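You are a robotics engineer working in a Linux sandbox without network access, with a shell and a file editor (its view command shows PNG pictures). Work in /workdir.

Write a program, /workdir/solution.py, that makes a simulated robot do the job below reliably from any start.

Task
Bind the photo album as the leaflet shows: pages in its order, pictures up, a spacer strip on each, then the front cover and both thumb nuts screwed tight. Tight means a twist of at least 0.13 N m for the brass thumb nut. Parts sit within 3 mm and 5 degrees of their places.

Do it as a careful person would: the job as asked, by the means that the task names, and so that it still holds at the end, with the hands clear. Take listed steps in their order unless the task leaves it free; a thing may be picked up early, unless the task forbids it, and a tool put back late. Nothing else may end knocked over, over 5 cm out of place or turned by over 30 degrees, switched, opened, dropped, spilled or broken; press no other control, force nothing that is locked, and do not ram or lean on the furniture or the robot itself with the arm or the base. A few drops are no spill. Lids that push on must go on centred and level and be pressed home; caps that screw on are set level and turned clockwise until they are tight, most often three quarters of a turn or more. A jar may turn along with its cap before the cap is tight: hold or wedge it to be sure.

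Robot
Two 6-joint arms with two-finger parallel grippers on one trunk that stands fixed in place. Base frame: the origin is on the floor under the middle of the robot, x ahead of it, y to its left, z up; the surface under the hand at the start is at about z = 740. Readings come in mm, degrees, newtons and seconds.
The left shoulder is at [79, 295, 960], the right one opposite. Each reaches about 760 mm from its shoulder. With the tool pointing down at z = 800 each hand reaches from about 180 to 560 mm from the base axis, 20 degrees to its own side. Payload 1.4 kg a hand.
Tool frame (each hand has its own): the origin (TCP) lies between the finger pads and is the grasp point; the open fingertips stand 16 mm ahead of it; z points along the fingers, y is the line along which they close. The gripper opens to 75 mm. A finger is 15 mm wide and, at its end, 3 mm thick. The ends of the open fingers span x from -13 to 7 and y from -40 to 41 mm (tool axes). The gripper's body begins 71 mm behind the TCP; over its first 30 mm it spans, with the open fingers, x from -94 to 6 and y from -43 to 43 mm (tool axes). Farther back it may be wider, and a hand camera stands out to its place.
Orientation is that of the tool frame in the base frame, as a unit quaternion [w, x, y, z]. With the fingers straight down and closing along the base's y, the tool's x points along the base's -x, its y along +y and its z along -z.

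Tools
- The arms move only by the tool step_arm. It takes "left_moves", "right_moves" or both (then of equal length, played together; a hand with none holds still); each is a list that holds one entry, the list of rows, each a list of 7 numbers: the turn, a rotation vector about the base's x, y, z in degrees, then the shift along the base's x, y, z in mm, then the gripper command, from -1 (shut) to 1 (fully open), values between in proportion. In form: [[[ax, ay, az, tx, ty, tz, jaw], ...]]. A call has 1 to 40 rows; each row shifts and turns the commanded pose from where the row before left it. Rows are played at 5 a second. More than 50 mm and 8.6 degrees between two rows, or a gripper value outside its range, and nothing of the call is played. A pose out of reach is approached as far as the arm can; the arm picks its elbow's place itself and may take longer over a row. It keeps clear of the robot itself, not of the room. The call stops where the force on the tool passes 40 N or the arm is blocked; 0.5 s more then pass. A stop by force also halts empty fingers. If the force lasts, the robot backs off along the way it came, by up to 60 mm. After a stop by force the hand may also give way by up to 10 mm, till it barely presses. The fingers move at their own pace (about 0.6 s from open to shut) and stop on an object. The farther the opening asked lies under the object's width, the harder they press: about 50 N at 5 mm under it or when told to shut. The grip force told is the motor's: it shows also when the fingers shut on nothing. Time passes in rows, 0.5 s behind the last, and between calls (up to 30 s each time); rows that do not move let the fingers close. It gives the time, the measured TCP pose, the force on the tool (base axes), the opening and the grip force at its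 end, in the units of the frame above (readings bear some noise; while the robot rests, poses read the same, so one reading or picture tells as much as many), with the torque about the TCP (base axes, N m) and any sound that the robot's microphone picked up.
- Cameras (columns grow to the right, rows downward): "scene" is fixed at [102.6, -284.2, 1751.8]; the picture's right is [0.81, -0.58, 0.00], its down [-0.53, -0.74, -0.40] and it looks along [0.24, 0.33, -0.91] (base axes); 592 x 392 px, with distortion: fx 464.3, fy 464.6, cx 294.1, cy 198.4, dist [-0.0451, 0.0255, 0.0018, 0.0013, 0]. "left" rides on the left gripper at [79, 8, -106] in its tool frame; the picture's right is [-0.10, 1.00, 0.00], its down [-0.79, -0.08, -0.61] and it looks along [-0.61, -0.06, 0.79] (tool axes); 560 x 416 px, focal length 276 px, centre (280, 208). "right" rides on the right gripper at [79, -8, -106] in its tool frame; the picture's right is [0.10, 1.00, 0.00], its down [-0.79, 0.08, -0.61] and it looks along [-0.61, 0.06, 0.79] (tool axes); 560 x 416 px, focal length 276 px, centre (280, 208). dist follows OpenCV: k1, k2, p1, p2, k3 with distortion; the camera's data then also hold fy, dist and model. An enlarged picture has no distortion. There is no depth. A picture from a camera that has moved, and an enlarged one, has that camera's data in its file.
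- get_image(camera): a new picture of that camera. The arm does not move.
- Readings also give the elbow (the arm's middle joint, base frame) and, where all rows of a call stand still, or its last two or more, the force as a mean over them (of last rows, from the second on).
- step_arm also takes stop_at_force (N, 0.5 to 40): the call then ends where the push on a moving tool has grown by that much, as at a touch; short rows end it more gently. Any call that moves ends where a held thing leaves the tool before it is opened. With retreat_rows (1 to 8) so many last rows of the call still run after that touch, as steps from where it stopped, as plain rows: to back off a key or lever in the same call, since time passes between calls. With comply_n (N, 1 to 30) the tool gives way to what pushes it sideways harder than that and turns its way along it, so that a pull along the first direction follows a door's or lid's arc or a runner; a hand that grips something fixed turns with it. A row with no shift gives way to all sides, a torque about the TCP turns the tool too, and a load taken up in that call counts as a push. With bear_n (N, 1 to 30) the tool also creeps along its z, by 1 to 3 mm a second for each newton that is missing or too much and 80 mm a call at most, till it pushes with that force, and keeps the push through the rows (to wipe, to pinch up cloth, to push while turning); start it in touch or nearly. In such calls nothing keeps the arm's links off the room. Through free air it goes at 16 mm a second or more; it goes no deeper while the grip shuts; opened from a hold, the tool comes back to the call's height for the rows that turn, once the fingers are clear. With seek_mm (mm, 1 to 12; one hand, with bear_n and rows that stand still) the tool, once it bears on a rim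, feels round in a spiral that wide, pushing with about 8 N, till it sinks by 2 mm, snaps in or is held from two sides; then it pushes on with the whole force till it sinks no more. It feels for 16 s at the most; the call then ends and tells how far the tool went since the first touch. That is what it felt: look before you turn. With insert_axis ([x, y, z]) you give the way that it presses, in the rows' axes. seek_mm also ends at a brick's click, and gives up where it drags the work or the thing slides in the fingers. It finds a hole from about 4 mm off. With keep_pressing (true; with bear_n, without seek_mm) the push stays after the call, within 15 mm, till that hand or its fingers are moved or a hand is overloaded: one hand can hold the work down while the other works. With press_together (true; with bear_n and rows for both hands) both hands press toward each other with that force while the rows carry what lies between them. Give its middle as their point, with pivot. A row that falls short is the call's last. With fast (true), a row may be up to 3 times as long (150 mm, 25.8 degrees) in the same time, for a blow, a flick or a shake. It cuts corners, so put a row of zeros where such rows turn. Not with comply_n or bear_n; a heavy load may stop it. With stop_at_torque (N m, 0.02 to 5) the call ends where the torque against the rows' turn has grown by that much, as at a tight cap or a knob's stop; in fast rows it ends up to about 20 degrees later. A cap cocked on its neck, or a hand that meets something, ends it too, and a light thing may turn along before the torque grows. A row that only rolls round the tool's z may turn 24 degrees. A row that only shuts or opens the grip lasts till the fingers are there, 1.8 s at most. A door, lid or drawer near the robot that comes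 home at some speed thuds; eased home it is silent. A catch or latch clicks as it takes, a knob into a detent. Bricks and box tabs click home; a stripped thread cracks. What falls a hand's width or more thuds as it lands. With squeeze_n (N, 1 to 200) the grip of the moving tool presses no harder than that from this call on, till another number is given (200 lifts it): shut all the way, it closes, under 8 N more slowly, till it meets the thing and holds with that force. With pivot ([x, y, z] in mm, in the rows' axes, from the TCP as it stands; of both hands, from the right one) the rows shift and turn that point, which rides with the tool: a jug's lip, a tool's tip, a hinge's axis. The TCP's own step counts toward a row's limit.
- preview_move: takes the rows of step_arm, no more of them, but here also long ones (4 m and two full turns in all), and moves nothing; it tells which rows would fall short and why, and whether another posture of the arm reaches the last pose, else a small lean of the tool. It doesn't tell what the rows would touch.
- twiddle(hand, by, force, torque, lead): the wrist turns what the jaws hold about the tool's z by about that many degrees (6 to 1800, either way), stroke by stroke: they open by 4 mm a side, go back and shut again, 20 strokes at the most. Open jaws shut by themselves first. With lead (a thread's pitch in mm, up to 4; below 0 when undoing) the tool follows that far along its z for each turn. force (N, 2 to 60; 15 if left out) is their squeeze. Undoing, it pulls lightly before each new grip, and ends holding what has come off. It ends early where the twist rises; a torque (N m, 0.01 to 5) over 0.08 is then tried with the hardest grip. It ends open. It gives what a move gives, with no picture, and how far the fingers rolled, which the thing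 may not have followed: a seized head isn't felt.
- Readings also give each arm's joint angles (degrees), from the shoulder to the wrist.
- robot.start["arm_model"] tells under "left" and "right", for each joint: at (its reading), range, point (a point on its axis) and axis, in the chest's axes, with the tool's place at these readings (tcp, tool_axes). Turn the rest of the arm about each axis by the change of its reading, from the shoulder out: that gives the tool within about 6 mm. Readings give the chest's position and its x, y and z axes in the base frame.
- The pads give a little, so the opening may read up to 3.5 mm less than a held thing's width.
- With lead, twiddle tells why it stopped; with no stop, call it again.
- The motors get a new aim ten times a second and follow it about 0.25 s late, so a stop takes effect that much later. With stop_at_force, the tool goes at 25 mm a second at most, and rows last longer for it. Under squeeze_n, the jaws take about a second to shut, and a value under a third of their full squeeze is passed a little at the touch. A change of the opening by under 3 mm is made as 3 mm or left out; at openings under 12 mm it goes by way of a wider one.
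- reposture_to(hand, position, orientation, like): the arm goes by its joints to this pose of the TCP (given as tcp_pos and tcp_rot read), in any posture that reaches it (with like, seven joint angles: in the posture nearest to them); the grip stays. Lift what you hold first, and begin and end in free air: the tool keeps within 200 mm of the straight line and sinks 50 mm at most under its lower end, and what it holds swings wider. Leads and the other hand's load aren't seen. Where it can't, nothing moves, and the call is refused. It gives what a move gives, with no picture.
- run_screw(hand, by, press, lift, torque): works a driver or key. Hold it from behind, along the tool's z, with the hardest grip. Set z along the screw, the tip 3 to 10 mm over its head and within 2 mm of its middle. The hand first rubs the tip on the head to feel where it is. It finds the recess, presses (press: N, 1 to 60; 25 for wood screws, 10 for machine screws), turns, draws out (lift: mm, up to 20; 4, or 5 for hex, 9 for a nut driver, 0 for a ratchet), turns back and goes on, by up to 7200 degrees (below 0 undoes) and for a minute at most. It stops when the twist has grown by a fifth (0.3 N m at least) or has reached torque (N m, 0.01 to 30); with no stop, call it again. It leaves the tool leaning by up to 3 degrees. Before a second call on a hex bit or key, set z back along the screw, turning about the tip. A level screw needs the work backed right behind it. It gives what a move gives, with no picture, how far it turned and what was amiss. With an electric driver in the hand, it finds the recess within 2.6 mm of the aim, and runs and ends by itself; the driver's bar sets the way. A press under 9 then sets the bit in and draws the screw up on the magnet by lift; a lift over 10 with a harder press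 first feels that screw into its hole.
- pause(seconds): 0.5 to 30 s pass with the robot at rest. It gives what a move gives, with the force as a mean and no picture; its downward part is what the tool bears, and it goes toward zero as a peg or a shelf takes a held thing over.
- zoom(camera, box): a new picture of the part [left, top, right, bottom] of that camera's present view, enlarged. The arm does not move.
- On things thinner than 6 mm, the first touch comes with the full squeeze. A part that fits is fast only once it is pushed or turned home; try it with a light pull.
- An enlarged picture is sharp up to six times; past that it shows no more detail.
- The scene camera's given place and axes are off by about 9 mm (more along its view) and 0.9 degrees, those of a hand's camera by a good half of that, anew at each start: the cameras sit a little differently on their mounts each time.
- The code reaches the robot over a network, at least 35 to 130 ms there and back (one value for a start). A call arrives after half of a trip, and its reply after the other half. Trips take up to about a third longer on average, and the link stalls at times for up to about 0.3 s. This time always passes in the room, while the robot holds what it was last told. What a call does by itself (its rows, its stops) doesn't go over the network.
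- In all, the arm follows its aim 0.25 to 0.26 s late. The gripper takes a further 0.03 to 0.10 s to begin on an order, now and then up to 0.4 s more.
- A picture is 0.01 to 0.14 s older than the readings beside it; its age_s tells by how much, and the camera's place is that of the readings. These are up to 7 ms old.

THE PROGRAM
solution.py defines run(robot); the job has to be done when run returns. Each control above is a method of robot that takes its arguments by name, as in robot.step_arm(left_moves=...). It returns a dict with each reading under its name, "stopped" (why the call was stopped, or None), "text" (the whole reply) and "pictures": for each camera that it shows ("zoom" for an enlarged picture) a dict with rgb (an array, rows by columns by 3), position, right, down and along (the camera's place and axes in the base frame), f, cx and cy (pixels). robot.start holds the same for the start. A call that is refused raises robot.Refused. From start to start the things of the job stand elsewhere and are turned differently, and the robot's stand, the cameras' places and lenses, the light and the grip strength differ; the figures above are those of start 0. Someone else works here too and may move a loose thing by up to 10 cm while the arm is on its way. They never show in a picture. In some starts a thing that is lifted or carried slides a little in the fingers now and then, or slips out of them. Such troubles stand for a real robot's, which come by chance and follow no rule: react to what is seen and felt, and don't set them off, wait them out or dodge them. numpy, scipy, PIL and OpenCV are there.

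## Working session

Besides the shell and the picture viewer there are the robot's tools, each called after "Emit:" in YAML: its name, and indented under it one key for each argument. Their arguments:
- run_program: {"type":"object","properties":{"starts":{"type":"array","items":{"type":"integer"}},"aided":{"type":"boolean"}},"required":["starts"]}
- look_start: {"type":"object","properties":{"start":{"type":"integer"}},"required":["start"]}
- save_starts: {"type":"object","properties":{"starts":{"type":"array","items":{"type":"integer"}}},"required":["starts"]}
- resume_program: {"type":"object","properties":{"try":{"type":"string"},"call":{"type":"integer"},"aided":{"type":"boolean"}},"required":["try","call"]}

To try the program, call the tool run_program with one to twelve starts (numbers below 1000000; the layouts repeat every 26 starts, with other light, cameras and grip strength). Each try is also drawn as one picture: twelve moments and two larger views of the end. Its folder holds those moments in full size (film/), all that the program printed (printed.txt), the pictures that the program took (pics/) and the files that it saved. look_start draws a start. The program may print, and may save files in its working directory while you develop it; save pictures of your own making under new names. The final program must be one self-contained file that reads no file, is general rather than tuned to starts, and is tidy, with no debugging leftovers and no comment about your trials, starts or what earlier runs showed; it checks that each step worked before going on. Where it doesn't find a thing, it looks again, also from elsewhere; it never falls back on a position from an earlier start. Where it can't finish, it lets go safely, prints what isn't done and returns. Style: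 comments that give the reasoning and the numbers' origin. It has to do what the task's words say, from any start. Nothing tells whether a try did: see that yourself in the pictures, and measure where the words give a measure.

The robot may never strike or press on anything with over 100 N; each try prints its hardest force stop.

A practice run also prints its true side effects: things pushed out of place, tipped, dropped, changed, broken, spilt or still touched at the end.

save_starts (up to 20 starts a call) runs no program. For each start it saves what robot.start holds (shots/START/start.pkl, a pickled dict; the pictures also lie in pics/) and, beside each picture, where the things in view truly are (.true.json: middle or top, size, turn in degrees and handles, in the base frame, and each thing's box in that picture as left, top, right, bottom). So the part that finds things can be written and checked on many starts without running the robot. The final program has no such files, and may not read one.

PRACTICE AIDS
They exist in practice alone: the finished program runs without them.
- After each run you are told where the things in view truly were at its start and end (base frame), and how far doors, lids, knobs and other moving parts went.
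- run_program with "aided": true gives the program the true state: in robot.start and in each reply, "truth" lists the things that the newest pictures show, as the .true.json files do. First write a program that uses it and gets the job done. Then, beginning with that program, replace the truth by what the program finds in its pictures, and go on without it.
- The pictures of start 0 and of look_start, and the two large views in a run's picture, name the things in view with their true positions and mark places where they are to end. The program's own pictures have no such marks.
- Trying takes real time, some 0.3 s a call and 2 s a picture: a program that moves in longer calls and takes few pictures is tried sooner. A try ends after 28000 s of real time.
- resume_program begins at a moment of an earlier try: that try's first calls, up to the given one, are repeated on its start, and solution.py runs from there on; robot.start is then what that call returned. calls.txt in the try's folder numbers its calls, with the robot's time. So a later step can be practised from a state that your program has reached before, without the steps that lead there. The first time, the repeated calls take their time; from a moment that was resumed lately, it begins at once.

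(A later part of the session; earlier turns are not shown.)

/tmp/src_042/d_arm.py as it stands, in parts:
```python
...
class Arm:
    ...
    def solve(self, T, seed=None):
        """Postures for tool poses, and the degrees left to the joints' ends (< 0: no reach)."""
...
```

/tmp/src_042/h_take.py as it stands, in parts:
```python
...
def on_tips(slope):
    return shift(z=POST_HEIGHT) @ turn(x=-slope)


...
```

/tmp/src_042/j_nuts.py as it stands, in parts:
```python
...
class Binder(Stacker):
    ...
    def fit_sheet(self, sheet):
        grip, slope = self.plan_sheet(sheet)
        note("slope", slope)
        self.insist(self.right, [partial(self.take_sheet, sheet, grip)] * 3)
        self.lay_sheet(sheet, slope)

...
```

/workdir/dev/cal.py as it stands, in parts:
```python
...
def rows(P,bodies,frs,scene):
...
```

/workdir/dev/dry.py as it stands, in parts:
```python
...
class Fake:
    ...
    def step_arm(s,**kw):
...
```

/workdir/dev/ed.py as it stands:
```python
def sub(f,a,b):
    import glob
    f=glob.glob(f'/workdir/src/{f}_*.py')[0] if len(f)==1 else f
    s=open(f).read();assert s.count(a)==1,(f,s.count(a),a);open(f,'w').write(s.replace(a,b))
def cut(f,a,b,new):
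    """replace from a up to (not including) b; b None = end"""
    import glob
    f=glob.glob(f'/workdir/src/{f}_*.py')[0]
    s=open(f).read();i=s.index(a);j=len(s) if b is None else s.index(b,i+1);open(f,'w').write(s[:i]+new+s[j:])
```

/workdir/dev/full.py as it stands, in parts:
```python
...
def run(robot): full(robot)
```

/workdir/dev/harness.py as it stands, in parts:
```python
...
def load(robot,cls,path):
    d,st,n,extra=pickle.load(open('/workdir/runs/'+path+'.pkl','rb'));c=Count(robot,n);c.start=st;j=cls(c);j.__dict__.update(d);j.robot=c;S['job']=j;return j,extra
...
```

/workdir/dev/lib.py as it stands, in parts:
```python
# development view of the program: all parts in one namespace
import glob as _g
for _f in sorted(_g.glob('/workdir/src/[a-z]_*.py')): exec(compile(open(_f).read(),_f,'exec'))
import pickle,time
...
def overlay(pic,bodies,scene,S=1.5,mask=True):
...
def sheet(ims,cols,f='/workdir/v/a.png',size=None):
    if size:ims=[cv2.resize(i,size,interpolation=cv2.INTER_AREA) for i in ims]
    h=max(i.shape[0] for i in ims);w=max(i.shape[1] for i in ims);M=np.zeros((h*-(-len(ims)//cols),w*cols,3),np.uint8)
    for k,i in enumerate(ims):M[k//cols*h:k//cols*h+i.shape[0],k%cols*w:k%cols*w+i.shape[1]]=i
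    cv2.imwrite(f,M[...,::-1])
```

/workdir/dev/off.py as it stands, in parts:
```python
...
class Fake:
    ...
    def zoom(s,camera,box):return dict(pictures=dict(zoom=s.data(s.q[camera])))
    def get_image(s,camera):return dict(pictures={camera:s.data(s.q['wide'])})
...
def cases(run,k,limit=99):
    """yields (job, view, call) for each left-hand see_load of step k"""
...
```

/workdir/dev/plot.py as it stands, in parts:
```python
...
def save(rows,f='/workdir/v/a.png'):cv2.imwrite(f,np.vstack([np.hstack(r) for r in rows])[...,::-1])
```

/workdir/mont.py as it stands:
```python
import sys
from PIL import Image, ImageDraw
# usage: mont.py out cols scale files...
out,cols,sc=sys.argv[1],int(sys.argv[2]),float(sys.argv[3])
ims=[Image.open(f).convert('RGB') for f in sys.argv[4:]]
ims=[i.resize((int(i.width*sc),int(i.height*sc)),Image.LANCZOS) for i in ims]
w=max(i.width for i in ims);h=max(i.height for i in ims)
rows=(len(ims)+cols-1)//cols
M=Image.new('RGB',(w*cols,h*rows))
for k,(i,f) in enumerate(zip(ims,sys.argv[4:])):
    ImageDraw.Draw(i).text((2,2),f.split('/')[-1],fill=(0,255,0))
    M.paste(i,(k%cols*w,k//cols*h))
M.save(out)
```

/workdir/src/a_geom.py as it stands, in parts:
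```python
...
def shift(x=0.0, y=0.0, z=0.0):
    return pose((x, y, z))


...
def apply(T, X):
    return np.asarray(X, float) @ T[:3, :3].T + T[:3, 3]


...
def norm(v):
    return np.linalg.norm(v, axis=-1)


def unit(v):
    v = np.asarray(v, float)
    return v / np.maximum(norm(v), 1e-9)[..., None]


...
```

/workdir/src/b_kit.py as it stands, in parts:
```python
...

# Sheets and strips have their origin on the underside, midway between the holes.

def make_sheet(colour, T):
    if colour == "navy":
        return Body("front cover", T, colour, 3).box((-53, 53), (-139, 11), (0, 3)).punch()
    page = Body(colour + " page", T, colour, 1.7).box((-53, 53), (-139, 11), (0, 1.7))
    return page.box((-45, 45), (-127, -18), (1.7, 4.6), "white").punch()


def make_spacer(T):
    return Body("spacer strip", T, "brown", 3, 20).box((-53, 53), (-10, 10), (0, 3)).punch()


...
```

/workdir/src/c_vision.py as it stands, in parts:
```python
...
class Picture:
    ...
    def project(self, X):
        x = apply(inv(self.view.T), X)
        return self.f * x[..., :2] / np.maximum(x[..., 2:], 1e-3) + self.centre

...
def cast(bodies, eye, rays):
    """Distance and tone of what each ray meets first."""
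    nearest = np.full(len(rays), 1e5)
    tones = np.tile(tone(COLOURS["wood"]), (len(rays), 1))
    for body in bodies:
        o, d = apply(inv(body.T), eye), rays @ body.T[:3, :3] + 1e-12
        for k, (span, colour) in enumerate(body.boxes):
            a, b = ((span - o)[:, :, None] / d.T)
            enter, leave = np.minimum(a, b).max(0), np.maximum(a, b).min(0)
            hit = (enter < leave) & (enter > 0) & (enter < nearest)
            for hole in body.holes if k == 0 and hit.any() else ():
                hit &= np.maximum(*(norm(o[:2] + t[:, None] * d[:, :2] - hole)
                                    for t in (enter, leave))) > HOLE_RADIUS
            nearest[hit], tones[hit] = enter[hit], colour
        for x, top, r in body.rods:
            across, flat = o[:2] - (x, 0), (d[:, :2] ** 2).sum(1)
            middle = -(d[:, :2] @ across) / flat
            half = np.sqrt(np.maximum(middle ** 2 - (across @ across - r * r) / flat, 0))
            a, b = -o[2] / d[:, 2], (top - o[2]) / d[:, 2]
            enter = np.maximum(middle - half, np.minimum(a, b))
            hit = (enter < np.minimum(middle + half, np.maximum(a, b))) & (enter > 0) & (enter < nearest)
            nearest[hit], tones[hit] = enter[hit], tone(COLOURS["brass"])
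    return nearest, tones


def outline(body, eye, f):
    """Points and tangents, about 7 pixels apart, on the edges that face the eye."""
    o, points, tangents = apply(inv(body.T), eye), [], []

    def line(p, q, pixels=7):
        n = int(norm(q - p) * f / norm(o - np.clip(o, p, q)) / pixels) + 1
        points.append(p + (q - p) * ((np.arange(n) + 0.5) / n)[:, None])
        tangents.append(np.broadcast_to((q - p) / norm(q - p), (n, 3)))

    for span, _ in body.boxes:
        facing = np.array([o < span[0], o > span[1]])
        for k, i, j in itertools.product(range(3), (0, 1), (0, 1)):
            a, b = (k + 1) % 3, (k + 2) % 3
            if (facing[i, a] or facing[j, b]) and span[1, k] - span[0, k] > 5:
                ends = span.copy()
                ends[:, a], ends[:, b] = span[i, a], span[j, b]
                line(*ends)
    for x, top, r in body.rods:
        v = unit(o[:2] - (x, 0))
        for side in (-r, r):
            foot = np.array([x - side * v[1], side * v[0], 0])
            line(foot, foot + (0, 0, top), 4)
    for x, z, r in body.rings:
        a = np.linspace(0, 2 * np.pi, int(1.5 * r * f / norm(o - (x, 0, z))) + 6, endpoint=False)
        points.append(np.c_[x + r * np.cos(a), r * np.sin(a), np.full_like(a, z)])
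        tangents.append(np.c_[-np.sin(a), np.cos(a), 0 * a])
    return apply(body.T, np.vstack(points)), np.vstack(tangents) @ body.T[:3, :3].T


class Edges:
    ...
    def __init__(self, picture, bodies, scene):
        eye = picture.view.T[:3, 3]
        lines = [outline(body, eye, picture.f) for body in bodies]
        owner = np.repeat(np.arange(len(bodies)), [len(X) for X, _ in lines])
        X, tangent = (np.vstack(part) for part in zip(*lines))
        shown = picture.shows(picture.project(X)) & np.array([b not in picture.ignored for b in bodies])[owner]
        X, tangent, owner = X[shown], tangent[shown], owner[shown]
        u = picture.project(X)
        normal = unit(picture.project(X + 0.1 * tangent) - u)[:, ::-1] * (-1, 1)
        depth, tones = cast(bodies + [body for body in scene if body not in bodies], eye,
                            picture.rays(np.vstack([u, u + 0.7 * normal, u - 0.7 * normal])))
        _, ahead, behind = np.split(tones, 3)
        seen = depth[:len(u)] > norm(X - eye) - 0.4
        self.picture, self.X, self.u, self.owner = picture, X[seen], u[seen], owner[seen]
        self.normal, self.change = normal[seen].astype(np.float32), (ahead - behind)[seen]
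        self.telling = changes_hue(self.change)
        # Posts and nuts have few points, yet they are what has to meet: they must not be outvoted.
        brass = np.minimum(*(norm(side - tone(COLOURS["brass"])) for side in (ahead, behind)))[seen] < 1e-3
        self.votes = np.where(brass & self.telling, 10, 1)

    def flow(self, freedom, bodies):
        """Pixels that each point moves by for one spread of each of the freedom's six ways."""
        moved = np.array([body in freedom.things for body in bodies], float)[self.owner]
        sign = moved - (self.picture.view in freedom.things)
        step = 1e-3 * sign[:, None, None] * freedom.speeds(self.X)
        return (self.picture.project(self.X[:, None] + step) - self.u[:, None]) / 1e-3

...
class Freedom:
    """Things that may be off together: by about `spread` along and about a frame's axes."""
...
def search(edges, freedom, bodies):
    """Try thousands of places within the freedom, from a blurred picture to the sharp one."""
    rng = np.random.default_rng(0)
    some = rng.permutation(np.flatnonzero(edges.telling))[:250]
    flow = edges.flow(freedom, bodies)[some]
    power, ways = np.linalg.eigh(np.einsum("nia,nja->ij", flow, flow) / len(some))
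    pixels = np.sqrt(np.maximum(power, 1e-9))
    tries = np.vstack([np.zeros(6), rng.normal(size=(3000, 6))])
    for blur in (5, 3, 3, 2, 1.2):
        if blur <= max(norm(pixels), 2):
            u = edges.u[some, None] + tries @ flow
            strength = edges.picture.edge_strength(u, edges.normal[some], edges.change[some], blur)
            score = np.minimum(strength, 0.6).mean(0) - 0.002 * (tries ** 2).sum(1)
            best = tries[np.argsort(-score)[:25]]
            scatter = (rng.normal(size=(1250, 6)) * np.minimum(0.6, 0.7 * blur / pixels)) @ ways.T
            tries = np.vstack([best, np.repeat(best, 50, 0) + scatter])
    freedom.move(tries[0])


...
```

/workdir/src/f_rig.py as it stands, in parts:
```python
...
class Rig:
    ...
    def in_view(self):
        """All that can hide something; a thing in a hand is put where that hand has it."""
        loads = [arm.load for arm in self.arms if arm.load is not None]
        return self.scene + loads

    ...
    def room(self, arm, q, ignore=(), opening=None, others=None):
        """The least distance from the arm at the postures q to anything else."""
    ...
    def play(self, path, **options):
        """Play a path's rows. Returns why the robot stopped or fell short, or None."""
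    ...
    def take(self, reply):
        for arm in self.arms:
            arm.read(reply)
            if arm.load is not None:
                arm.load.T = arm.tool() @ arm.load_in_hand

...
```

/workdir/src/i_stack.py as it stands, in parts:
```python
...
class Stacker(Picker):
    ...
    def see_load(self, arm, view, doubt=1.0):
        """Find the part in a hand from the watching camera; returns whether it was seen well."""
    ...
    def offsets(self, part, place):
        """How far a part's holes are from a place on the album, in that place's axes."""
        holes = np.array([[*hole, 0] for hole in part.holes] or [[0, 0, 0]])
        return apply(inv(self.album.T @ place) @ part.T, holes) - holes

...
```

View /workdir/v/a.png

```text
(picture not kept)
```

```bash
cd /workdir/dev && cat > offs.py <<'EOF'
from off import *
import glob
from multiprocessing import Pool
def one(run):
  out=[]
  for k in (1,3,5,7,9):
    if not os.path.exists(f'/workdir/runs/{run}/{k}.pkl'):continue
    H=[]
    for j,view,n,first in cases(run,k,4):
        s=io.StringIO()
        with contextlib.redirect_stdout(s):ok=j.see_load(j.left,view,2 if first else 1)
        sh=[float(x+'0') for x in re.findall(r'\[(.*?)\]',s.getvalue())[-1].split()]
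        H.append([int(run[9:]),k,n,ok,s.getvalue().count('seen'),*apply(j.left.mount@j.left.load_in_lens,(0,0,1.5)),*sh[:3],*j.offsets(j.left.load,on_tips(0)).ravel()])
    H=np.array(H);out+=list(np.c_[H,norm(H[:,5:8]-np.median(H[:,5:8],0))])
  return out
if __name__=='__main__':
  R=np.array(sum(Pool(2).map(one,[os.path.basename(r) for r in glob.glob('/workdir/runs/042_*')]),[]));np.save('/tmp/offs.npy',R)
  print(len(R),'fail',(R[:,3]==0).sum(),'retry',(R[:,4]>1).sum(),'z pct',np.percentile(R[:,7],[2,10,50,90,98]),'dev',np.percentile(R[:,-1],[50,90,97]),'shares 5%',np.percentile(R[:,8:11],5,axis=0))
  on=R[R[:,[13,16]].max(1)<-2.5];print('on posts',len(on),on[:,[11,12,15]].mean(0),on[:,[11,12,15]].std(0),np.percentile(np.maximum(norm(on[:,11:13]),norm(on[:,14:16])),[50,90,100]))
  for r in R[(R[:,4]>1)|(R[:,-1]>2)][:12]:print(*r[:5].astype(int),r[5:11])
EOF
export OMP_NUM_THREADS=1; time python offs.py | head -2; cd ..; python - <<'EOF'
import sys;sys.path.insert(0,'dev')
from ed import *
sub('c','''    """Points and tangents, about 7 pixels apart, on the edges that face the eye."""''','''    """Points, about 7 pixels apart, on the edges that face the eye, with tangents and votes.

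    Posts, nuts and holes have few points, yet they are what has to meet: these get more votes.
    """''')
sub('c','''    for x, top, r in body.rods:
        v = unit(o[:2] - (x, 0))''','''    straight = sum(map(len, points))
    for x, top, r in body.rods:
        v = unit(o[:2] - (x, 0))''')
sub('c','''    return apply(body.T, np.vstack(points)), np.vstack(tangents) @ body.T[:3, :3].T''','''    votes = np.where(np.arange(sum(map(len, points))) < straight, 1, 10 if body.rods else 4)
    return apply(body.T, np.vstack(points)), np.vstack(tangents) @ body.T[:3, :3].T, votes''')
sub('c','[len(X) for X, _ in lines]','[len(X) for X, *_ in lines]')
sub('c','X, tangent = (np.vstack(part) for part in zip(*lines))','X, tangent, votes = map(np.concatenate, zip(*lines))')
cut('c','        # Posts and nuts have few points','\n    def flow','        self.votes = np.where(self.telling, votes[shown][seen], 1)\n')
sub('c','score = np.minimum(strength, 0.6).mean(0) -','score = np.average(np.minimum(strength, 0.6), 0, edges.votes[some]) -')
EOF
cd dev; python offs.py
```

```text
216 fail 12 retry 27 z pct [ 6.59  7.32 10.03 11.78 13.5 ] dev [0.19 0.75 2.13] shares 5% [0.61 0.7  0.68]
on posts 42 [-0.3  -0.03 -0.4 ] [0.47 0.41 0.46] [0.87 1.19 1.24]
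216 fail 17 retry 25 z pct [ 6.82  7.52 10.02 11.71 13.6 ] dev [0.17 0.67 2.94] shares 5% [0.59 0.7  0.69]
on posts 42 [-0.32 -0.08 -0.38] [0.48 0.44 0.47] [0.86 1.22 1.4 ]
83 5 204 0 3 [-2.02 -0.25  8.85  0.55  0.82  0.94]
80 1 81 0 3 [-1.    0.   11.5   0.53  0.91  0.85]
80 3 141 0 3 [-1.   -0.   11.5   0.27  0.64  0.73]
80 5 205 1 2 [-5.2  -0.18  7.69  0.62  0.91  0.88]
80 5 214 0 3 [-4.92 -0.14  7.42  0.6   0.82  0.82]
80 7 272 0 3 [-1.    0.   11.5   0.53  0.87  0.62]
78 9 313 0 3 [-1.    0.   11.5   0.6   0.87  0.91]
82 9 322 1 3 [-5.55 -0.16  9.19  0.6   0.94  0.9 ]
99 7 287 1 2 [-3.04 -0.17  9.37  0.6   0.95  0.73]
99 9 348 0 3 [-1.    0.   11.5   0.58  0.93  0.89]
87 7 241 0 3 [-1.    0.   11.5   0.59  0.91  0.72]
97 3 130 1 2 [-4.46 -0.17  9.99  0.62  0.85  0.95]
real	1m13.933s
user	2m10.823s
sys	0m5.751s
```

```bash
cd /workdir/dev && cat > offv.py <<'EOF'
from off import *
ims=[]
for a in sys.argv[1:]:
    r,s,k,N=a.split(':')
    for j,view,n,first in cases(f'{r}_start{s}',int(k)):
        got=[];F=lib.fit
        def fit(P,bodies,frs,scene,*a,**kw):
            r=F(P,bodies,frs,scene,*a,**kw);part=bodies[0]
            if len(bodies)==4 and not got and n==int(N):
                print(r,file=sys.__stdout__)
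                for p in P:
                    p.ignored=[];S=1.6;im=overlay(p,bodies,scene,S)
                    a,b=p.project(apply(part.T,[(-53,0,0),(53,0,0)]))*S;c=(a+b)/2;d=b-a
                    M=cv2.getRotationMatrix2D(tuple(map(float,c)),np.degrees(np.arctan2(d[1],d[0]))-90,440/norm(d));M[:,2]+=(95,250)-c
                    got.append(cv2.warpAffine(im,M,(190,500)))
            return r
        lib.fit=fit
        with contextlib.redirect_stdout(io.StringIO()):j.see_load(j.left,view,2 if first else 1)
        lib.fit=F;ims+=got
        if got:break
sheet(ims,8)
EOF
python offv.py 042:80:1:81 042:80:3:141 042:99:9:348 042:83:5:204
```

```text
[0.53 0.89 0.86 0.89]
[0.47 0.84 0.79 0.92]
[0.58 0.93 0.89 0.9 ]
[0.55 0.82 0.94 0.93]
```

View /workdir/v/a.png

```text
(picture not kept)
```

```bash
cd /workdir/dev && cat > cal2.py <<'EOF'
from cal import *
def one(run):
  out=[]
  for k in (1,3,5,7,9):
    if not os.path.exists(f'/workdir/runs/{run}/{k}.pkl'):continue
    F=lib.fit;rec=[]
    lib.fit=lambda P,*a,**kw:(rec.append(P),F(P,*a,**kw))[1]
    for j,view,n,first in cases(run,k,2):
        with contextlib.redirect_stdout(io.StringIO()):ok=j.see_load(j.left,view,2)
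    lib.fit=F;part=j.left.load
    if not ok:continue
    P=[p for p in rec if len(p)==2][-1];P[1].ignored=[]
    frs=lambda:[Freedom(p.view,(3,3,3,1,1,1),shift(0,64,800)) for p in P]+[Freedom(part,(2,2,2,1,1,1)),Freedom([j.album]+j.stack,(1,1,0,0,0,.5)),Freedom(j.stack[-1],(.6,.6,.3,.3,.2,.5))]
    bodies=[part,j.board,j.album,j.stack[-1]]
    for _ in range(2):fit(P,bodies,frs(),j.in_view(),coarse=False)
    out.append(rows(P,bodies,frs(),j.in_view()))
  return out
if __name__=='__main__':
  res=sum(Pool(2).map(one,[os.path.basename(r) for r in glob.glob('/workdir/runs/042_*')]),[])
  keys=sorted({k for r in res for k in r[0]});H=np.zeros((len(keys),)*2);b=np.zeros(len(keys))
  for k,h,g in res:i=[keys.index(x) for x in k];H[np.ix_(i,i)]+=h;b[i]+=g
  x=np.linalg.solve(H+np.diag([10 if k[0] in('spacer','page') and k[1]!='px' else 1e7 for k in keys]),b)
  print(*[f'{k[0]} {k[1]} {k[2]:g}>{k[2]+v:.2f}({h/1000:.0f})' for k,v,h in zip(keys,x,np.diag(H)) if k[0] in('spacer','page')],sep='; ')
EOF
OMP_NUM_THREADS=1 python cal2.py
```

```text
page px 0>-0.00(2); page r 3.7>3.79(1); page r 3.8>3.81(1); page r 3.9>3.93(1); page x -53>-53.06(10); page x -45>-45.02(8); page x 45>45.13(5); page x 53>53.10(5); page y -139>-139.21(0); page y -127>-126.39(0); page y -18>-18.10(3); page y 11>11.05(2); page z 0>0.45(1); page z 1.7>1.60(4); page z 4.6>4.59(3); spacer px 0>0.00(3); spacer r 3.8>3.78(8); spacer x -53>-53.04(3); spacer x 53>53.03(1); spacer y -10>-9.89(5); spacer y 10>10.02(4); spacer z 0>0.35(2); spacer z 3>2.97(3)
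```

```bash
cd /workdir && python - <<'EOF'
import sys;sys.path.insert(0,'dev')
from ed import *
sub('b','''midway between the holes.

def make_sheet''','''midway between the holes. Those
# of card have rounded edges, so their outlines show as if they began 0.5 mm higher.

def make_sheet''')
sub('b','(-139, 11), (0, 1.7))','(-139, 11), (0.5, 1.7))')
sub('b','(-10, 10), (0, 3))','(-10, 10), (0.5, 3))')
EOF
cd dev; OMP_NUM_THREADS=1 python offs.py
```

```text
216 fail 1 retry 1 z pct [ 6.8   7.73  9.86 11.7  13.66] dev [0.15 0.44 0.85] shares 5% [0.71 0.69 0.69]
on posts 41 [-0.33 -0.07 -0.4 ] [0.47 0.41 0.46] [0.85 1.23 1.3 ]
86 1 87 0 3 [-1.69 -0.18 10.46  0.9   0.59  0.88]
86 3 128 1 1 [ 1.29 -0.08  9.07  0.92  0.85  0.91]
```

```bash
cd /workdir && dev/L 042_start83 | tail -22 | grep -v -e File -e '\^\^' | head -12; cat runs/042_start83/printed.txt | head; tail -9 runs/042_start83/calls.txt | tr '\n' ';'; ls runs/042_start83/film; grep -l "left the tool" runs/0[2-4]*/log.txt | while read f; do grep -c "right hand): the held" $f | sed "s|^|$f |"; done | grep -v ' 0$'; grep -h "has left the fingers" runs/0[2-4]*/log.txt | sort | uniq -c
```

```text
 print('==',k,steps[k][0],j.robot.n);steps[k][1]();snap(j,str(k+1),k=k+1,order=order)
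 self.lay_sheet(sheet, slope)
 view = self.thread(arm, on_tips(slope), (0, np.tan(np.radians(slope + 3)), 1), 5, 5)
 return self.insist(arm, [partial(self.steer, arm, place, direction + aside, depth, push) for aside in ASIDE])
 return deed()
 self.travel(arm, work[-1], way=-12 * up)
 self.do(path.rest(2) if way is None else path.run_up(goal, way))
 raise Lost(f"the {arm.load.name} has left the fingers")
lib.Lost: the orange page has left the fingers
FAILED Lost('the orange page has left the fingers')
221 451.1 s get_image;222 456.0 s step_arm;223 459.0 s step_arm;224 462.1 s step_arm;225 466.2 s step_arm;226 467.6 s step_arm;227 467.7 s get_image;228 468.2 s zoom;229 473.6 s step_arm;00_0s.png
01_24s.png
02_41s.png
03_73s.png
04_102s.png
05_128s.png
06_166s.png
07_201s.png
08_254s.png
09_321s.png
10_393s.png
11_474s.png
runs/042_start83/log.txt 1
      2     raise Lost(f"the {arm.load.name} has left the fingers")
      2 Looking again, as the thumb nut has left the fingers.
      1 lib.Lost: the orange page has left the fingers
      1 lib.Lost: the thumb nut has left the fingers
```

```bash
cd /workdir && dev/L 042_start83 | sed -n '/== 6/,/Traceback/p'; P=runs/042_start83/pics; python mont.py v/a.png 2 1 runs/042_start83/film/11_474s.png $P/$(ls $P | grep png | sort -n | grep left | tail -1)
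```

```text
== 6 the orange page 219
slope 18
in rack .8 [.02 -.06 .04 -2.79 .03 .11]
opening orange page 4.1
watch [.9 .64 .93] [-.46 63.73 785.] .54 [-4. 90. 204.]
! short ['stopped in row 18 (right hand): the held thing left the tool; the commanded pose is now the measured one']
Traceback (most recent call last):
```

View /workdir/v/a.png

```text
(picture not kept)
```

```bash
cd /workdir && cp -r /tmp/src_042 /workdir/src_042 && sed -i "s|^import glob as _g|import glob as _g,sys as _s|; s|_g.glob('/workdir/src/\[a-z\]_\*.py')|_g.glob(getattr(_s,'SRC','/workdir/src')+'/[a-z]_*.py')|" dev/lib.py && cat > solution.py <<'EOF'
import sys; sys.path.insert(0,'/workdir/dev');sys.SRC='/workdir/src_042'
from harness import *
@guarded
def run(robot):
    j,x=load(robot,Binder,'042_start83/6');sh=j.sheets['orange'];play=j.play
    def slow(path,**o):
        a=path.arm
        if a.load is None or len(path.rows)<17:return play(path,**o)
        print(len(path.rows));ims=[]
        for i in range(0,len(path.rows),2):
            r=j.robot.step_arm(right_moves=[path.rows[i:i+2]]);j.take(r)
            p=j.robot.get_image(camera='scene');t=[t for t in p['truth'] if 'orange' in t['name']]
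            print(i+2,np.array(path.rows[i][:6]).round(),r['stopped'],a.opening,j.room(a,a.posture).round(),t and (t[0]['centre'],t[0]['tilt']),apply(inv(a.base)@sh.T,(0,-64,2)).round())
        raise Exception('end')
    j.play=slow;j.fit_sheet(sh)
EOF
```

```text
(no output)
```

Emit:
resume_program:
  try: "042_start83"
  call: 219
  aided: true

```text
start 83: the program ran to its end; ended at 489 s after 41 calls; force stops 0; side effects: none; picture: runs/043_start83/film.png
truly, at the start (base frame, mm): pink album page middle [580.0, -266.0, 826.0], turned 90.0 degrees; brown spacer strip middle [555.0, 250.0, 760.0], turned -90.0 degrees; yellow album page middle [430.0, -196.0, 826.0], turned 90.0 degrees; brown spacer strip middle [555.0, 190.0, 760.0], turned -90.0 degrees; green album page middle [580.0, -336.0, 826.0], turned 90.0 degrees; brown spacer strip middle [555.0, 130.0, 760.0], turned -90.0 degrees; orange album page middle [580.0, -196.0, 826.0], turned 90.0 degrees; brown spacer strip middle [420.0, 255.0, 760.0], turned -90.0 degrees; purple album page middle [430.0, -266.0, 826.0], turned 90.0 degrees; brown spacer strip middle [420.0, 200.0, 760.0], turned -90.0 degrees; album front cover middle [430.0, -340.0, 826.0], turned -50.0 degrees; brass thumb nut middle [405.0, 135.0, 752.0], turned 90.0 degrees; brass thumb nut middle [405.0, 75.0, 752.0], turned 90.0 degrees
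truly, at the end (base frame, mm): pink album page middle [535.0, -5.0, 787.0], turned -89.0 degrees; brown spacer strip middle [555.0, 250.0, 760.0], turned -90.0 degrees; yellow album page middle [537.0, -4.0, 792.0], turned -89.0 degrees; brown spacer strip middle [555.0, 190.0, 760.0], turned -90.0 degrees; green album page middle [534.0, -4.0, 797.0], turned -90.0 degrees; brown spacer strip middle [535.0, 60.0, 798.0], turned -90.0 degrees; orange album page middle [670.0, 68.0, 749.0], turned 91.0 degrees; purple album page middle [430.0, -266.0, 826.0], turned 90.0 degrees; brown spacer strip middle [535.0, 60.0, 793.0], turned -89.0 degrees; album front cover middle [430.0, -340.0, 826.0], turned 18.0 degrees; brass thumb nut middle [405.0, 135.0, 752.0], turned 90.0 degrees; brass thumb nut middle [405.0, 75.0, 752.0], turned 90.0 degrees; album back cover middle [535.0, -4.0, 802.0], turned -90.0 degrees; bookbinding project board middle [505.0, -50.0, 762.0], turned -90.0 degrees; photo album leaflet middle [849.0, -10.0, 873.0], turned -96.0 degrees
FAILED Exception('end')
```

```bash
cd /workdir && dev/L 043_start83 | sed -n '/watch/,/Traceback/p'
```

```text
watch [.87 .63 .91] [-.47 63.75 785.] .56 [-5. 89. 204.]
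32
2 [6. -2. -2. 9. 12. -6.] None 3.5 [47.] ([577.0, -160.0, 845.0], 82) [575. -159. 867.]
4 [5. -2. -. 8. 12. 2.] None 3.5 [25.] ([598.0, -126.0, 853.0], 72) [593. -129. 875.]
6 [5. -2. . 6. 10. 4.] None 3.5 [18.] ([612.0, -108.0, 862.0], 70) [606. -106. 886.]
8 [5. -1. 1. 3. 9. 7.] None 3.8 [29.] ([622.0, -101.0, 867.0], 66) [616. -98. 893.]
10 [4. -1. 1. -1. 7. 8.] None 4.9 [24.] ([627.0, -100.0, 880.0], 64) [620. -93. 908.]
12 [-. . -. . -. .] None 6.7 [22.] ([628.0, -95.0, 878.0], 69) [622. -81. 911.]
14 [3. 1. 1. -7. 9. -11.] None 9.9 [22.] ([628.0, -89.0, 867.0], 80) [620. -61. 908.]
16 [3. 1. 1. -10. 7. -10.] stopped in row 2 (right hand): the held thing left the tool; the commanded pose is now the measured one .0 [38.] ([670.0, 68.0, 749.0], 172) [5
18 [2. 1. 1. -12. 6. -9.] None .0 [25.] ([670.0, 68.0, 749.0], 172) [542. 11. 883.]
20 [2. 2. 2. -15. 4. -8.] None .0 [15.] ([670.0, 68.0, 749.0], 172) [531. 20. 881.]
22 [. . . . . .] None .0 [18.] ([670.0, 68.0, 749.0], 172) [531. 18. 880.]
24 [-. . . -1. -1. -3.] None .0 [22.] ([670.0, 68.0, 749.0], 172) [528. 16. 874.]
26 [-. . . -. -1. -1.] None .0 [24.] ([670.0, 68.0, 749.0], 172) [526. 16. 871.]
28 [-. . . -. -1. -1.] None .0 [25.] ([670.0, 68.0, 749.0], 172) [526. 13. 868.]
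30 [-. . . -. -. -1.] None .0 [24.] ([670.0, 68.0, 749.0], 172) [525. 13. 866.]
32 [-. . . -. -. -1.] None .0 [23.] ([670.0, 68.0, 749.0], 172) [525. 13. 865.]
Traceback (most recent call last):
```

```bash
cd /workdir && cat > solution.py <<'EOF'
import sys; sys.path.insert(0,'/workdir/dev');sys.SRC='/workdir/src_042'
from harness import *
@guarded
def run(robot):
    j,x=load(robot,Binder,'042_start83/6');sh=j.sheets['orange'];play=j.play
    def slow(path,**o):
        a=path.arm
        if a.load is None or len(path.rows)<17:return play(path,**o)
        ims=[]
        for i in range(0,14,2):
            r=j.robot.step_arm(right_moves=[path.rows[i:i+2]]);j.take(r)
            print(i+2,a.opening,r['right_gripper_force'],a.force,a.torque,apply(sh.T,[(-53,11,0),(53,11,0)]).round().ravel())
            if i in(4,8,12):ims+=[j.robot.zoom(camera='scene',box=[240,110,480,270])['pictures']['zoom']['rgb'],j.robot.get_image(camera='right')['pictures']['right']['rgb']]
        sheet(ims[::2]+ims[1::2],3,'a.png',(480,340));raise Exception('end')
    j.play=slow;j.fit_sheet(sh)
EOF
```

```text
(no output)
```

Emit:
resume_program:
  try: "042_start83"
  call: 219
  aided: true

```text
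start 83: the program ran to its end; ended at 476 s after 22 calls; force stops 0; side effects: album orange is still touched; picture: runs/044_start83/film.png
truly, at the start (base frame, mm): pink album page middle [580.0, -266.0, 826.0], turned 90.0 degrees; brown spacer strip middle [555.0, 250.0, 760.0], turned -90.0 degrees; yellow album page middle [430.0, -196.0, 826.0], turned 90.0 degrees; brown spacer strip middle [555.0, 190.0, 760.0], turned -90.0 degrees; green album page middle [580.0, -336.0, 826.0], turned 90.0 degrees; brown spacer strip middle [555.0, 130.0, 760.0], turned -90.0 degrees; orange album page middle [580.0, -196.0, 826.0], turned 90.0 degrees; brown spacer strip middle [420.0, 255.0, 760.0], turned -90.0 degrees; purple album page middle [430.0, -266.0, 826.0], turned 90.0 degrees; brown spacer strip middle [420.0, 200.0, 760.0], turned -90.0 degrees; album front cover middle [430.0, -340.0, 826.0], turned -50.0 degrees; brass thumb nut middle [405.0, 135.0, 752.0], turned 90.0 degrees; brass thumb nut middle [405.0, 75.0, 752.0], turned 90.0 degrees
truly, at the end (base frame, mm): pink album page middle [535.0, -6.0, 787.0], turned -89.0 degrees; brown spacer strip middle [555.0, 250.0, 760.0], turned -90.0 degrees; yellow album page middle [535.0, -5.0, 792.0], turned -90.0 degrees; brown spacer strip middle [555.0, 190.0, 760.0], turned -90.0 degrees; green album page middle [534.0, -6.0, 797.0], turned -90.0 degrees; brown spacer strip middle [535.0, 58.0, 798.0], turned -90.0 degrees; orange album page middle [601.0, -29.0, 909.0], turned -100.0 degrees; purple album page middle [430.0, -266.0, 826.0], turned 90.0 degrees; album front cover middle [430.0, -340.0, 826.0], turned 14.0 degrees; brass thumb nut middle [405.0,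 135.0, 752.0], turned 90.0 degrees; brass thumb nut middle [405.0, 75.0, 752.0], turned 90.0 degrees; album back cover middle [535.0, -5.0, 802.0], turned -90.0 degrees; bookbinding project board middle [505.0, -50.0, 762.0], turned -90.0 degrees; photo album leaflet middle [849.0, -10.0, 873.0], turned -96.0 degrees
FAILED Exception('end')
```

```bash
cd /workdir && dev/L 044_start83 | sed -n '/watch/,/Traceback/p'; cp runs/044_start83/a.png v/a.png
```

```text
watch [.89 .66 .93] [-.47 63.76 785.] .5 [-5. 89. 204.]
2 4.1 32.3 [5.7 1.2 1.1] [-.06 .03 .04] [3. -145. 794. 109. -151. 800.]
4 4.1 32.2 [.1 .6 -.5] [-.04 .01 -.03] [27. -100. 801. 132. -110. 813.]
6 4.1 32.7 [4.1 .9 .7] [-.06 .05 -.02] [45. -57. 820. 149. -70. 835.]
8 4.1 32.1 [4.5 .6 .3] [. .05 -.01] [53. -23. 845. 157. -36. 864.]
10 4.1 32.7 [4.1 .7 -.5] [-.04 .07 -.03] [53. 7. 875. 156. -6. 896.]
12 4.1 32.4 [-.6 -1.1 1.] [-.06 .07 -.03] [47. 20. 877. 150. 8. 896.]
14 4.1 32.9 [1.2 . .2] [-.02 .05 -.01] [24. 45. 862. 128. 35. 876.]
Traceback (most recent call last):
```

View /workdir/v/a.png

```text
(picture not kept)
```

```bash
cd /workdir && python - <<'EOF'
import re,glob,numpy as np
for f in sorted(glob.glob('runs/0[34]*/log.txt')):
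    k=None;o=[];seen=set()
    for l in open(f):
        if l.startswith('=='):
            try:k=int(l.split()[1])
            except:k=None
        m=re.search(r'in hand \[(.*?)\]',l)
        if m and k is not None and k%2==0 and k<11 and k not in seen:
            seen.add(k);v=np.array(m[1].split(),float);o.append('%.0f/%.0f'%(np.hypot(v[0],v[2])-123.6,np.degrees(np.arctan2(v[0],v[2]))))
    if len(o)>2:print(f[5:16],*o)
EOF
```

```text
042_start78 -0/6 -1/18 -1/18 1/9 -3/12 -1/12
042_start80 -0/6 -2/30 -1/19 -0/11 -2/11 -3/12
042_start81 0/8 -1/18 -1/18 2/7 -2/12 -1/11
042_start82 -2/7 -2/18 -2/18 -1/14 -0/12 -2/12
042_start83 -0/6 3/19 1/22
042_start86 2/7 0/29 -2/17 -1/7 -3/12 -3/12
042_start87 -4/6 -3/18 -0/20 -3/8 -2/13 -3/13
042_start88 -3/5 -1/18 7/24 -1/12 -1/12 -0/13
042_start93 1/6 0/18 0/18 -0/14 -1/12 -2/13
042_start97 -1/7 1/18 -1/18 -3/12 0/13 -0/13
042_start99 -1/8 1/19 2/20 -4/13 -3/14 -1/14
```

```bash
cd /workdir && python - <<'EOF'
import json,glob
for r in('043','044'):
  for f in sorted(glob.glob(f'runs/{r}_start83/pics/*.true.json'))[:8]:print(f[-22:])
EOF
cat > solution.py <<'EOF'
import sys; sys.path.insert(0,'/workdir/dev');sys.SRC='/workdir/src_042'
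from harness import *
@guarded
def run(robot):
    j,x=load(robot,Binder,'042_start83/6');sh=j.sheets['orange'];play=j.play;a=j.right
    def st(w):
        t=[t for t in j.robot.get_image(camera='right')['truth'] if 'orange' in t['name']]
        print(w,a.opening,a.force,a.torque,t and (t[0]['centre'],t[0]['tilt']),apply(inv(a.base)@sh.T,(0,-64,2)).round())
    def slow(path,**o):
        if a.load is None:return play(path,**o)
        if path.arm is not a or len(path.rows)<17:
            st('before');r=play(path,**o);st(path.arm.side);return r
        for i in range(0,4,2):
            j.take(j.robot.step_arm(right_moves=[path.rows[i:i+2]]));st(i)
        raise Exception('end')
    j.play=slow;j.fit_sheet(sh)
EOF
```

```text
(no output)
```

Emit:
resume_program:
  try: "042_start83"
  call: 219
  aided: true

```text
start 83: the program ran to its end; ended at 471 s after 19 calls; force stops 0; side effects: album orange is still touched; picture: runs/045_start83/film.png
truly, at the start (base frame, mm): pink album page middle [580.0, -266.0, 826.0], turned 90.0 degrees; brown spacer strip middle [555.0, 250.0, 760.0], turned -90.0 degrees; yellow album page middle [430.0, -196.0, 826.0], turned 90.0 degrees; brown spacer strip middle [555.0, 190.0, 760.0], turned -90.0 degrees; green album page middle [580.0, -336.0, 826.0], turned 90.0 degrees; brown spacer strip middle [555.0, 130.0, 760.0], turned -90.0 degrees; orange album page middle [580.0, -196.0, 826.0], turned 90.0 degrees; brown spacer strip middle [420.0, 255.0, 760.0], turned -90.0 degrees; purple album page middle [430.0, -266.0, 826.0], turned 90.0 degrees; brown spacer strip middle [420.0, 200.0, 760.0], turned -90.0 degrees; album front cover middle [430.0, -340.0, 826.0], turned -50.0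 degrees; brass thumb nut middle [405.0, 135.0, 752.0], turned 90.0 degrees; brass thumb nut middle [405.0, 75.0, 752.0], turned 90.0 degrees
truly, at the end (base frame, mm): pink album page middle [535.0, -6.0, 787.0], turned -89.0 degrees; brown spacer strip middle [555.0, 250.0, 760.0], turned -90.0 degrees; yellow album page middle [535.0, -5.0, 792.0], turned -90.0 degrees; brown spacer strip middle [555.0, 190.0, 760.0], turned -90.0 degrees; green album page middle [534.0, -6.0, 797.0], turned -90.0 degrees; brown spacer strip middle [535.0, 58.0, 798.0], turned -90.0 degrees; orange album page middle [604.0, -132.0, 878.0], turned -111.0 degrees; purple album page middle [430.0, -266.0, 826.0], turned 90.0 degrees; brown spacer strip middle [535.0, 58.0, 793.0], turned -90.0 degrees; album front cover middle [430.0, -340.0, 826.0], turned 18.0 degrees; brass thumb nut middle [405.0, 135.0, 752.0], turned 90.0 degrees; brass thumb nut middle [405.0, 75.0, 752.0], turned 90.0 degrees; album back cover middle [535.0, -5.0, 802.0], turned -90.0 degrees; bookbinding project board middle [505.0, -50.0, 762.0], turned -90.0 degrees; photo album leaflet middle [849.0, -10.0, 873.0], turned -96.0 degrees
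FAILED Exception('end')
```

```bash
cd /workdir && dev/L 045_start83 | sed -n '1,/Traceback/p'; dev/L 043_start83 | head -4
```

```text
slope 18
in rack .84 [-.02 -.05 .03 -2.76 .03 .12]
opening orange page 4.1
before 4.1 [1.3 .6 2.4] [-.02 .11 .02] ([580.0, -198.0, 826.0], 91) [569. -193. 823.]
right 4.1 [-1.1 -.7 -1.6] [.02 -.05 .03] ([564.0, -200.0, 872.0], 90) [553. -194. 870.]
before 4.1 [-1.1 -.7 -1.6] [.02 -.05 .03] ([564.0, -200.0, 872.0], 90) [553. -194. 870.]
left 4.1 [-.3 -.9 -2.] [.01 -.02 .01] ([564.0, -199.0, 872.0], 90) [553. -194. 870.]
before 4.1 [-.3 -.9 -2.] [.01 -.02 .01] ([564.0, -199.0, 872.0], 90) [553. -194. 870.]
left 4.1 [-.4 -.1 -1.2] [.02 -.02 .06] ([565.0, -199.0, 873.0], 90) [553. -194. 870.]
watch [.89 .61 .92] [-.48 63.75 785.] .53 [-5. 90. 204.]
0 4.1 [-.5 -.3 .1] [-.02 .01 .] ([586.0, -164.0, 871.0], 80) [574. -159. 868.]
2 4.1 [4.1 1.2 .5] [-.06 .05 .02] ([604.0, -132.0, 878.0], 69) [593. -127. 875.]
Traceback (most recent call last):
slope 18
in rack .81 [-.06 -.06 .03 -2.8 .03 .14]
opening orange page 4.1
watch [.87 .63 .91] [-.47 63.75 785.] .56 [-5. 89. 204.]
```

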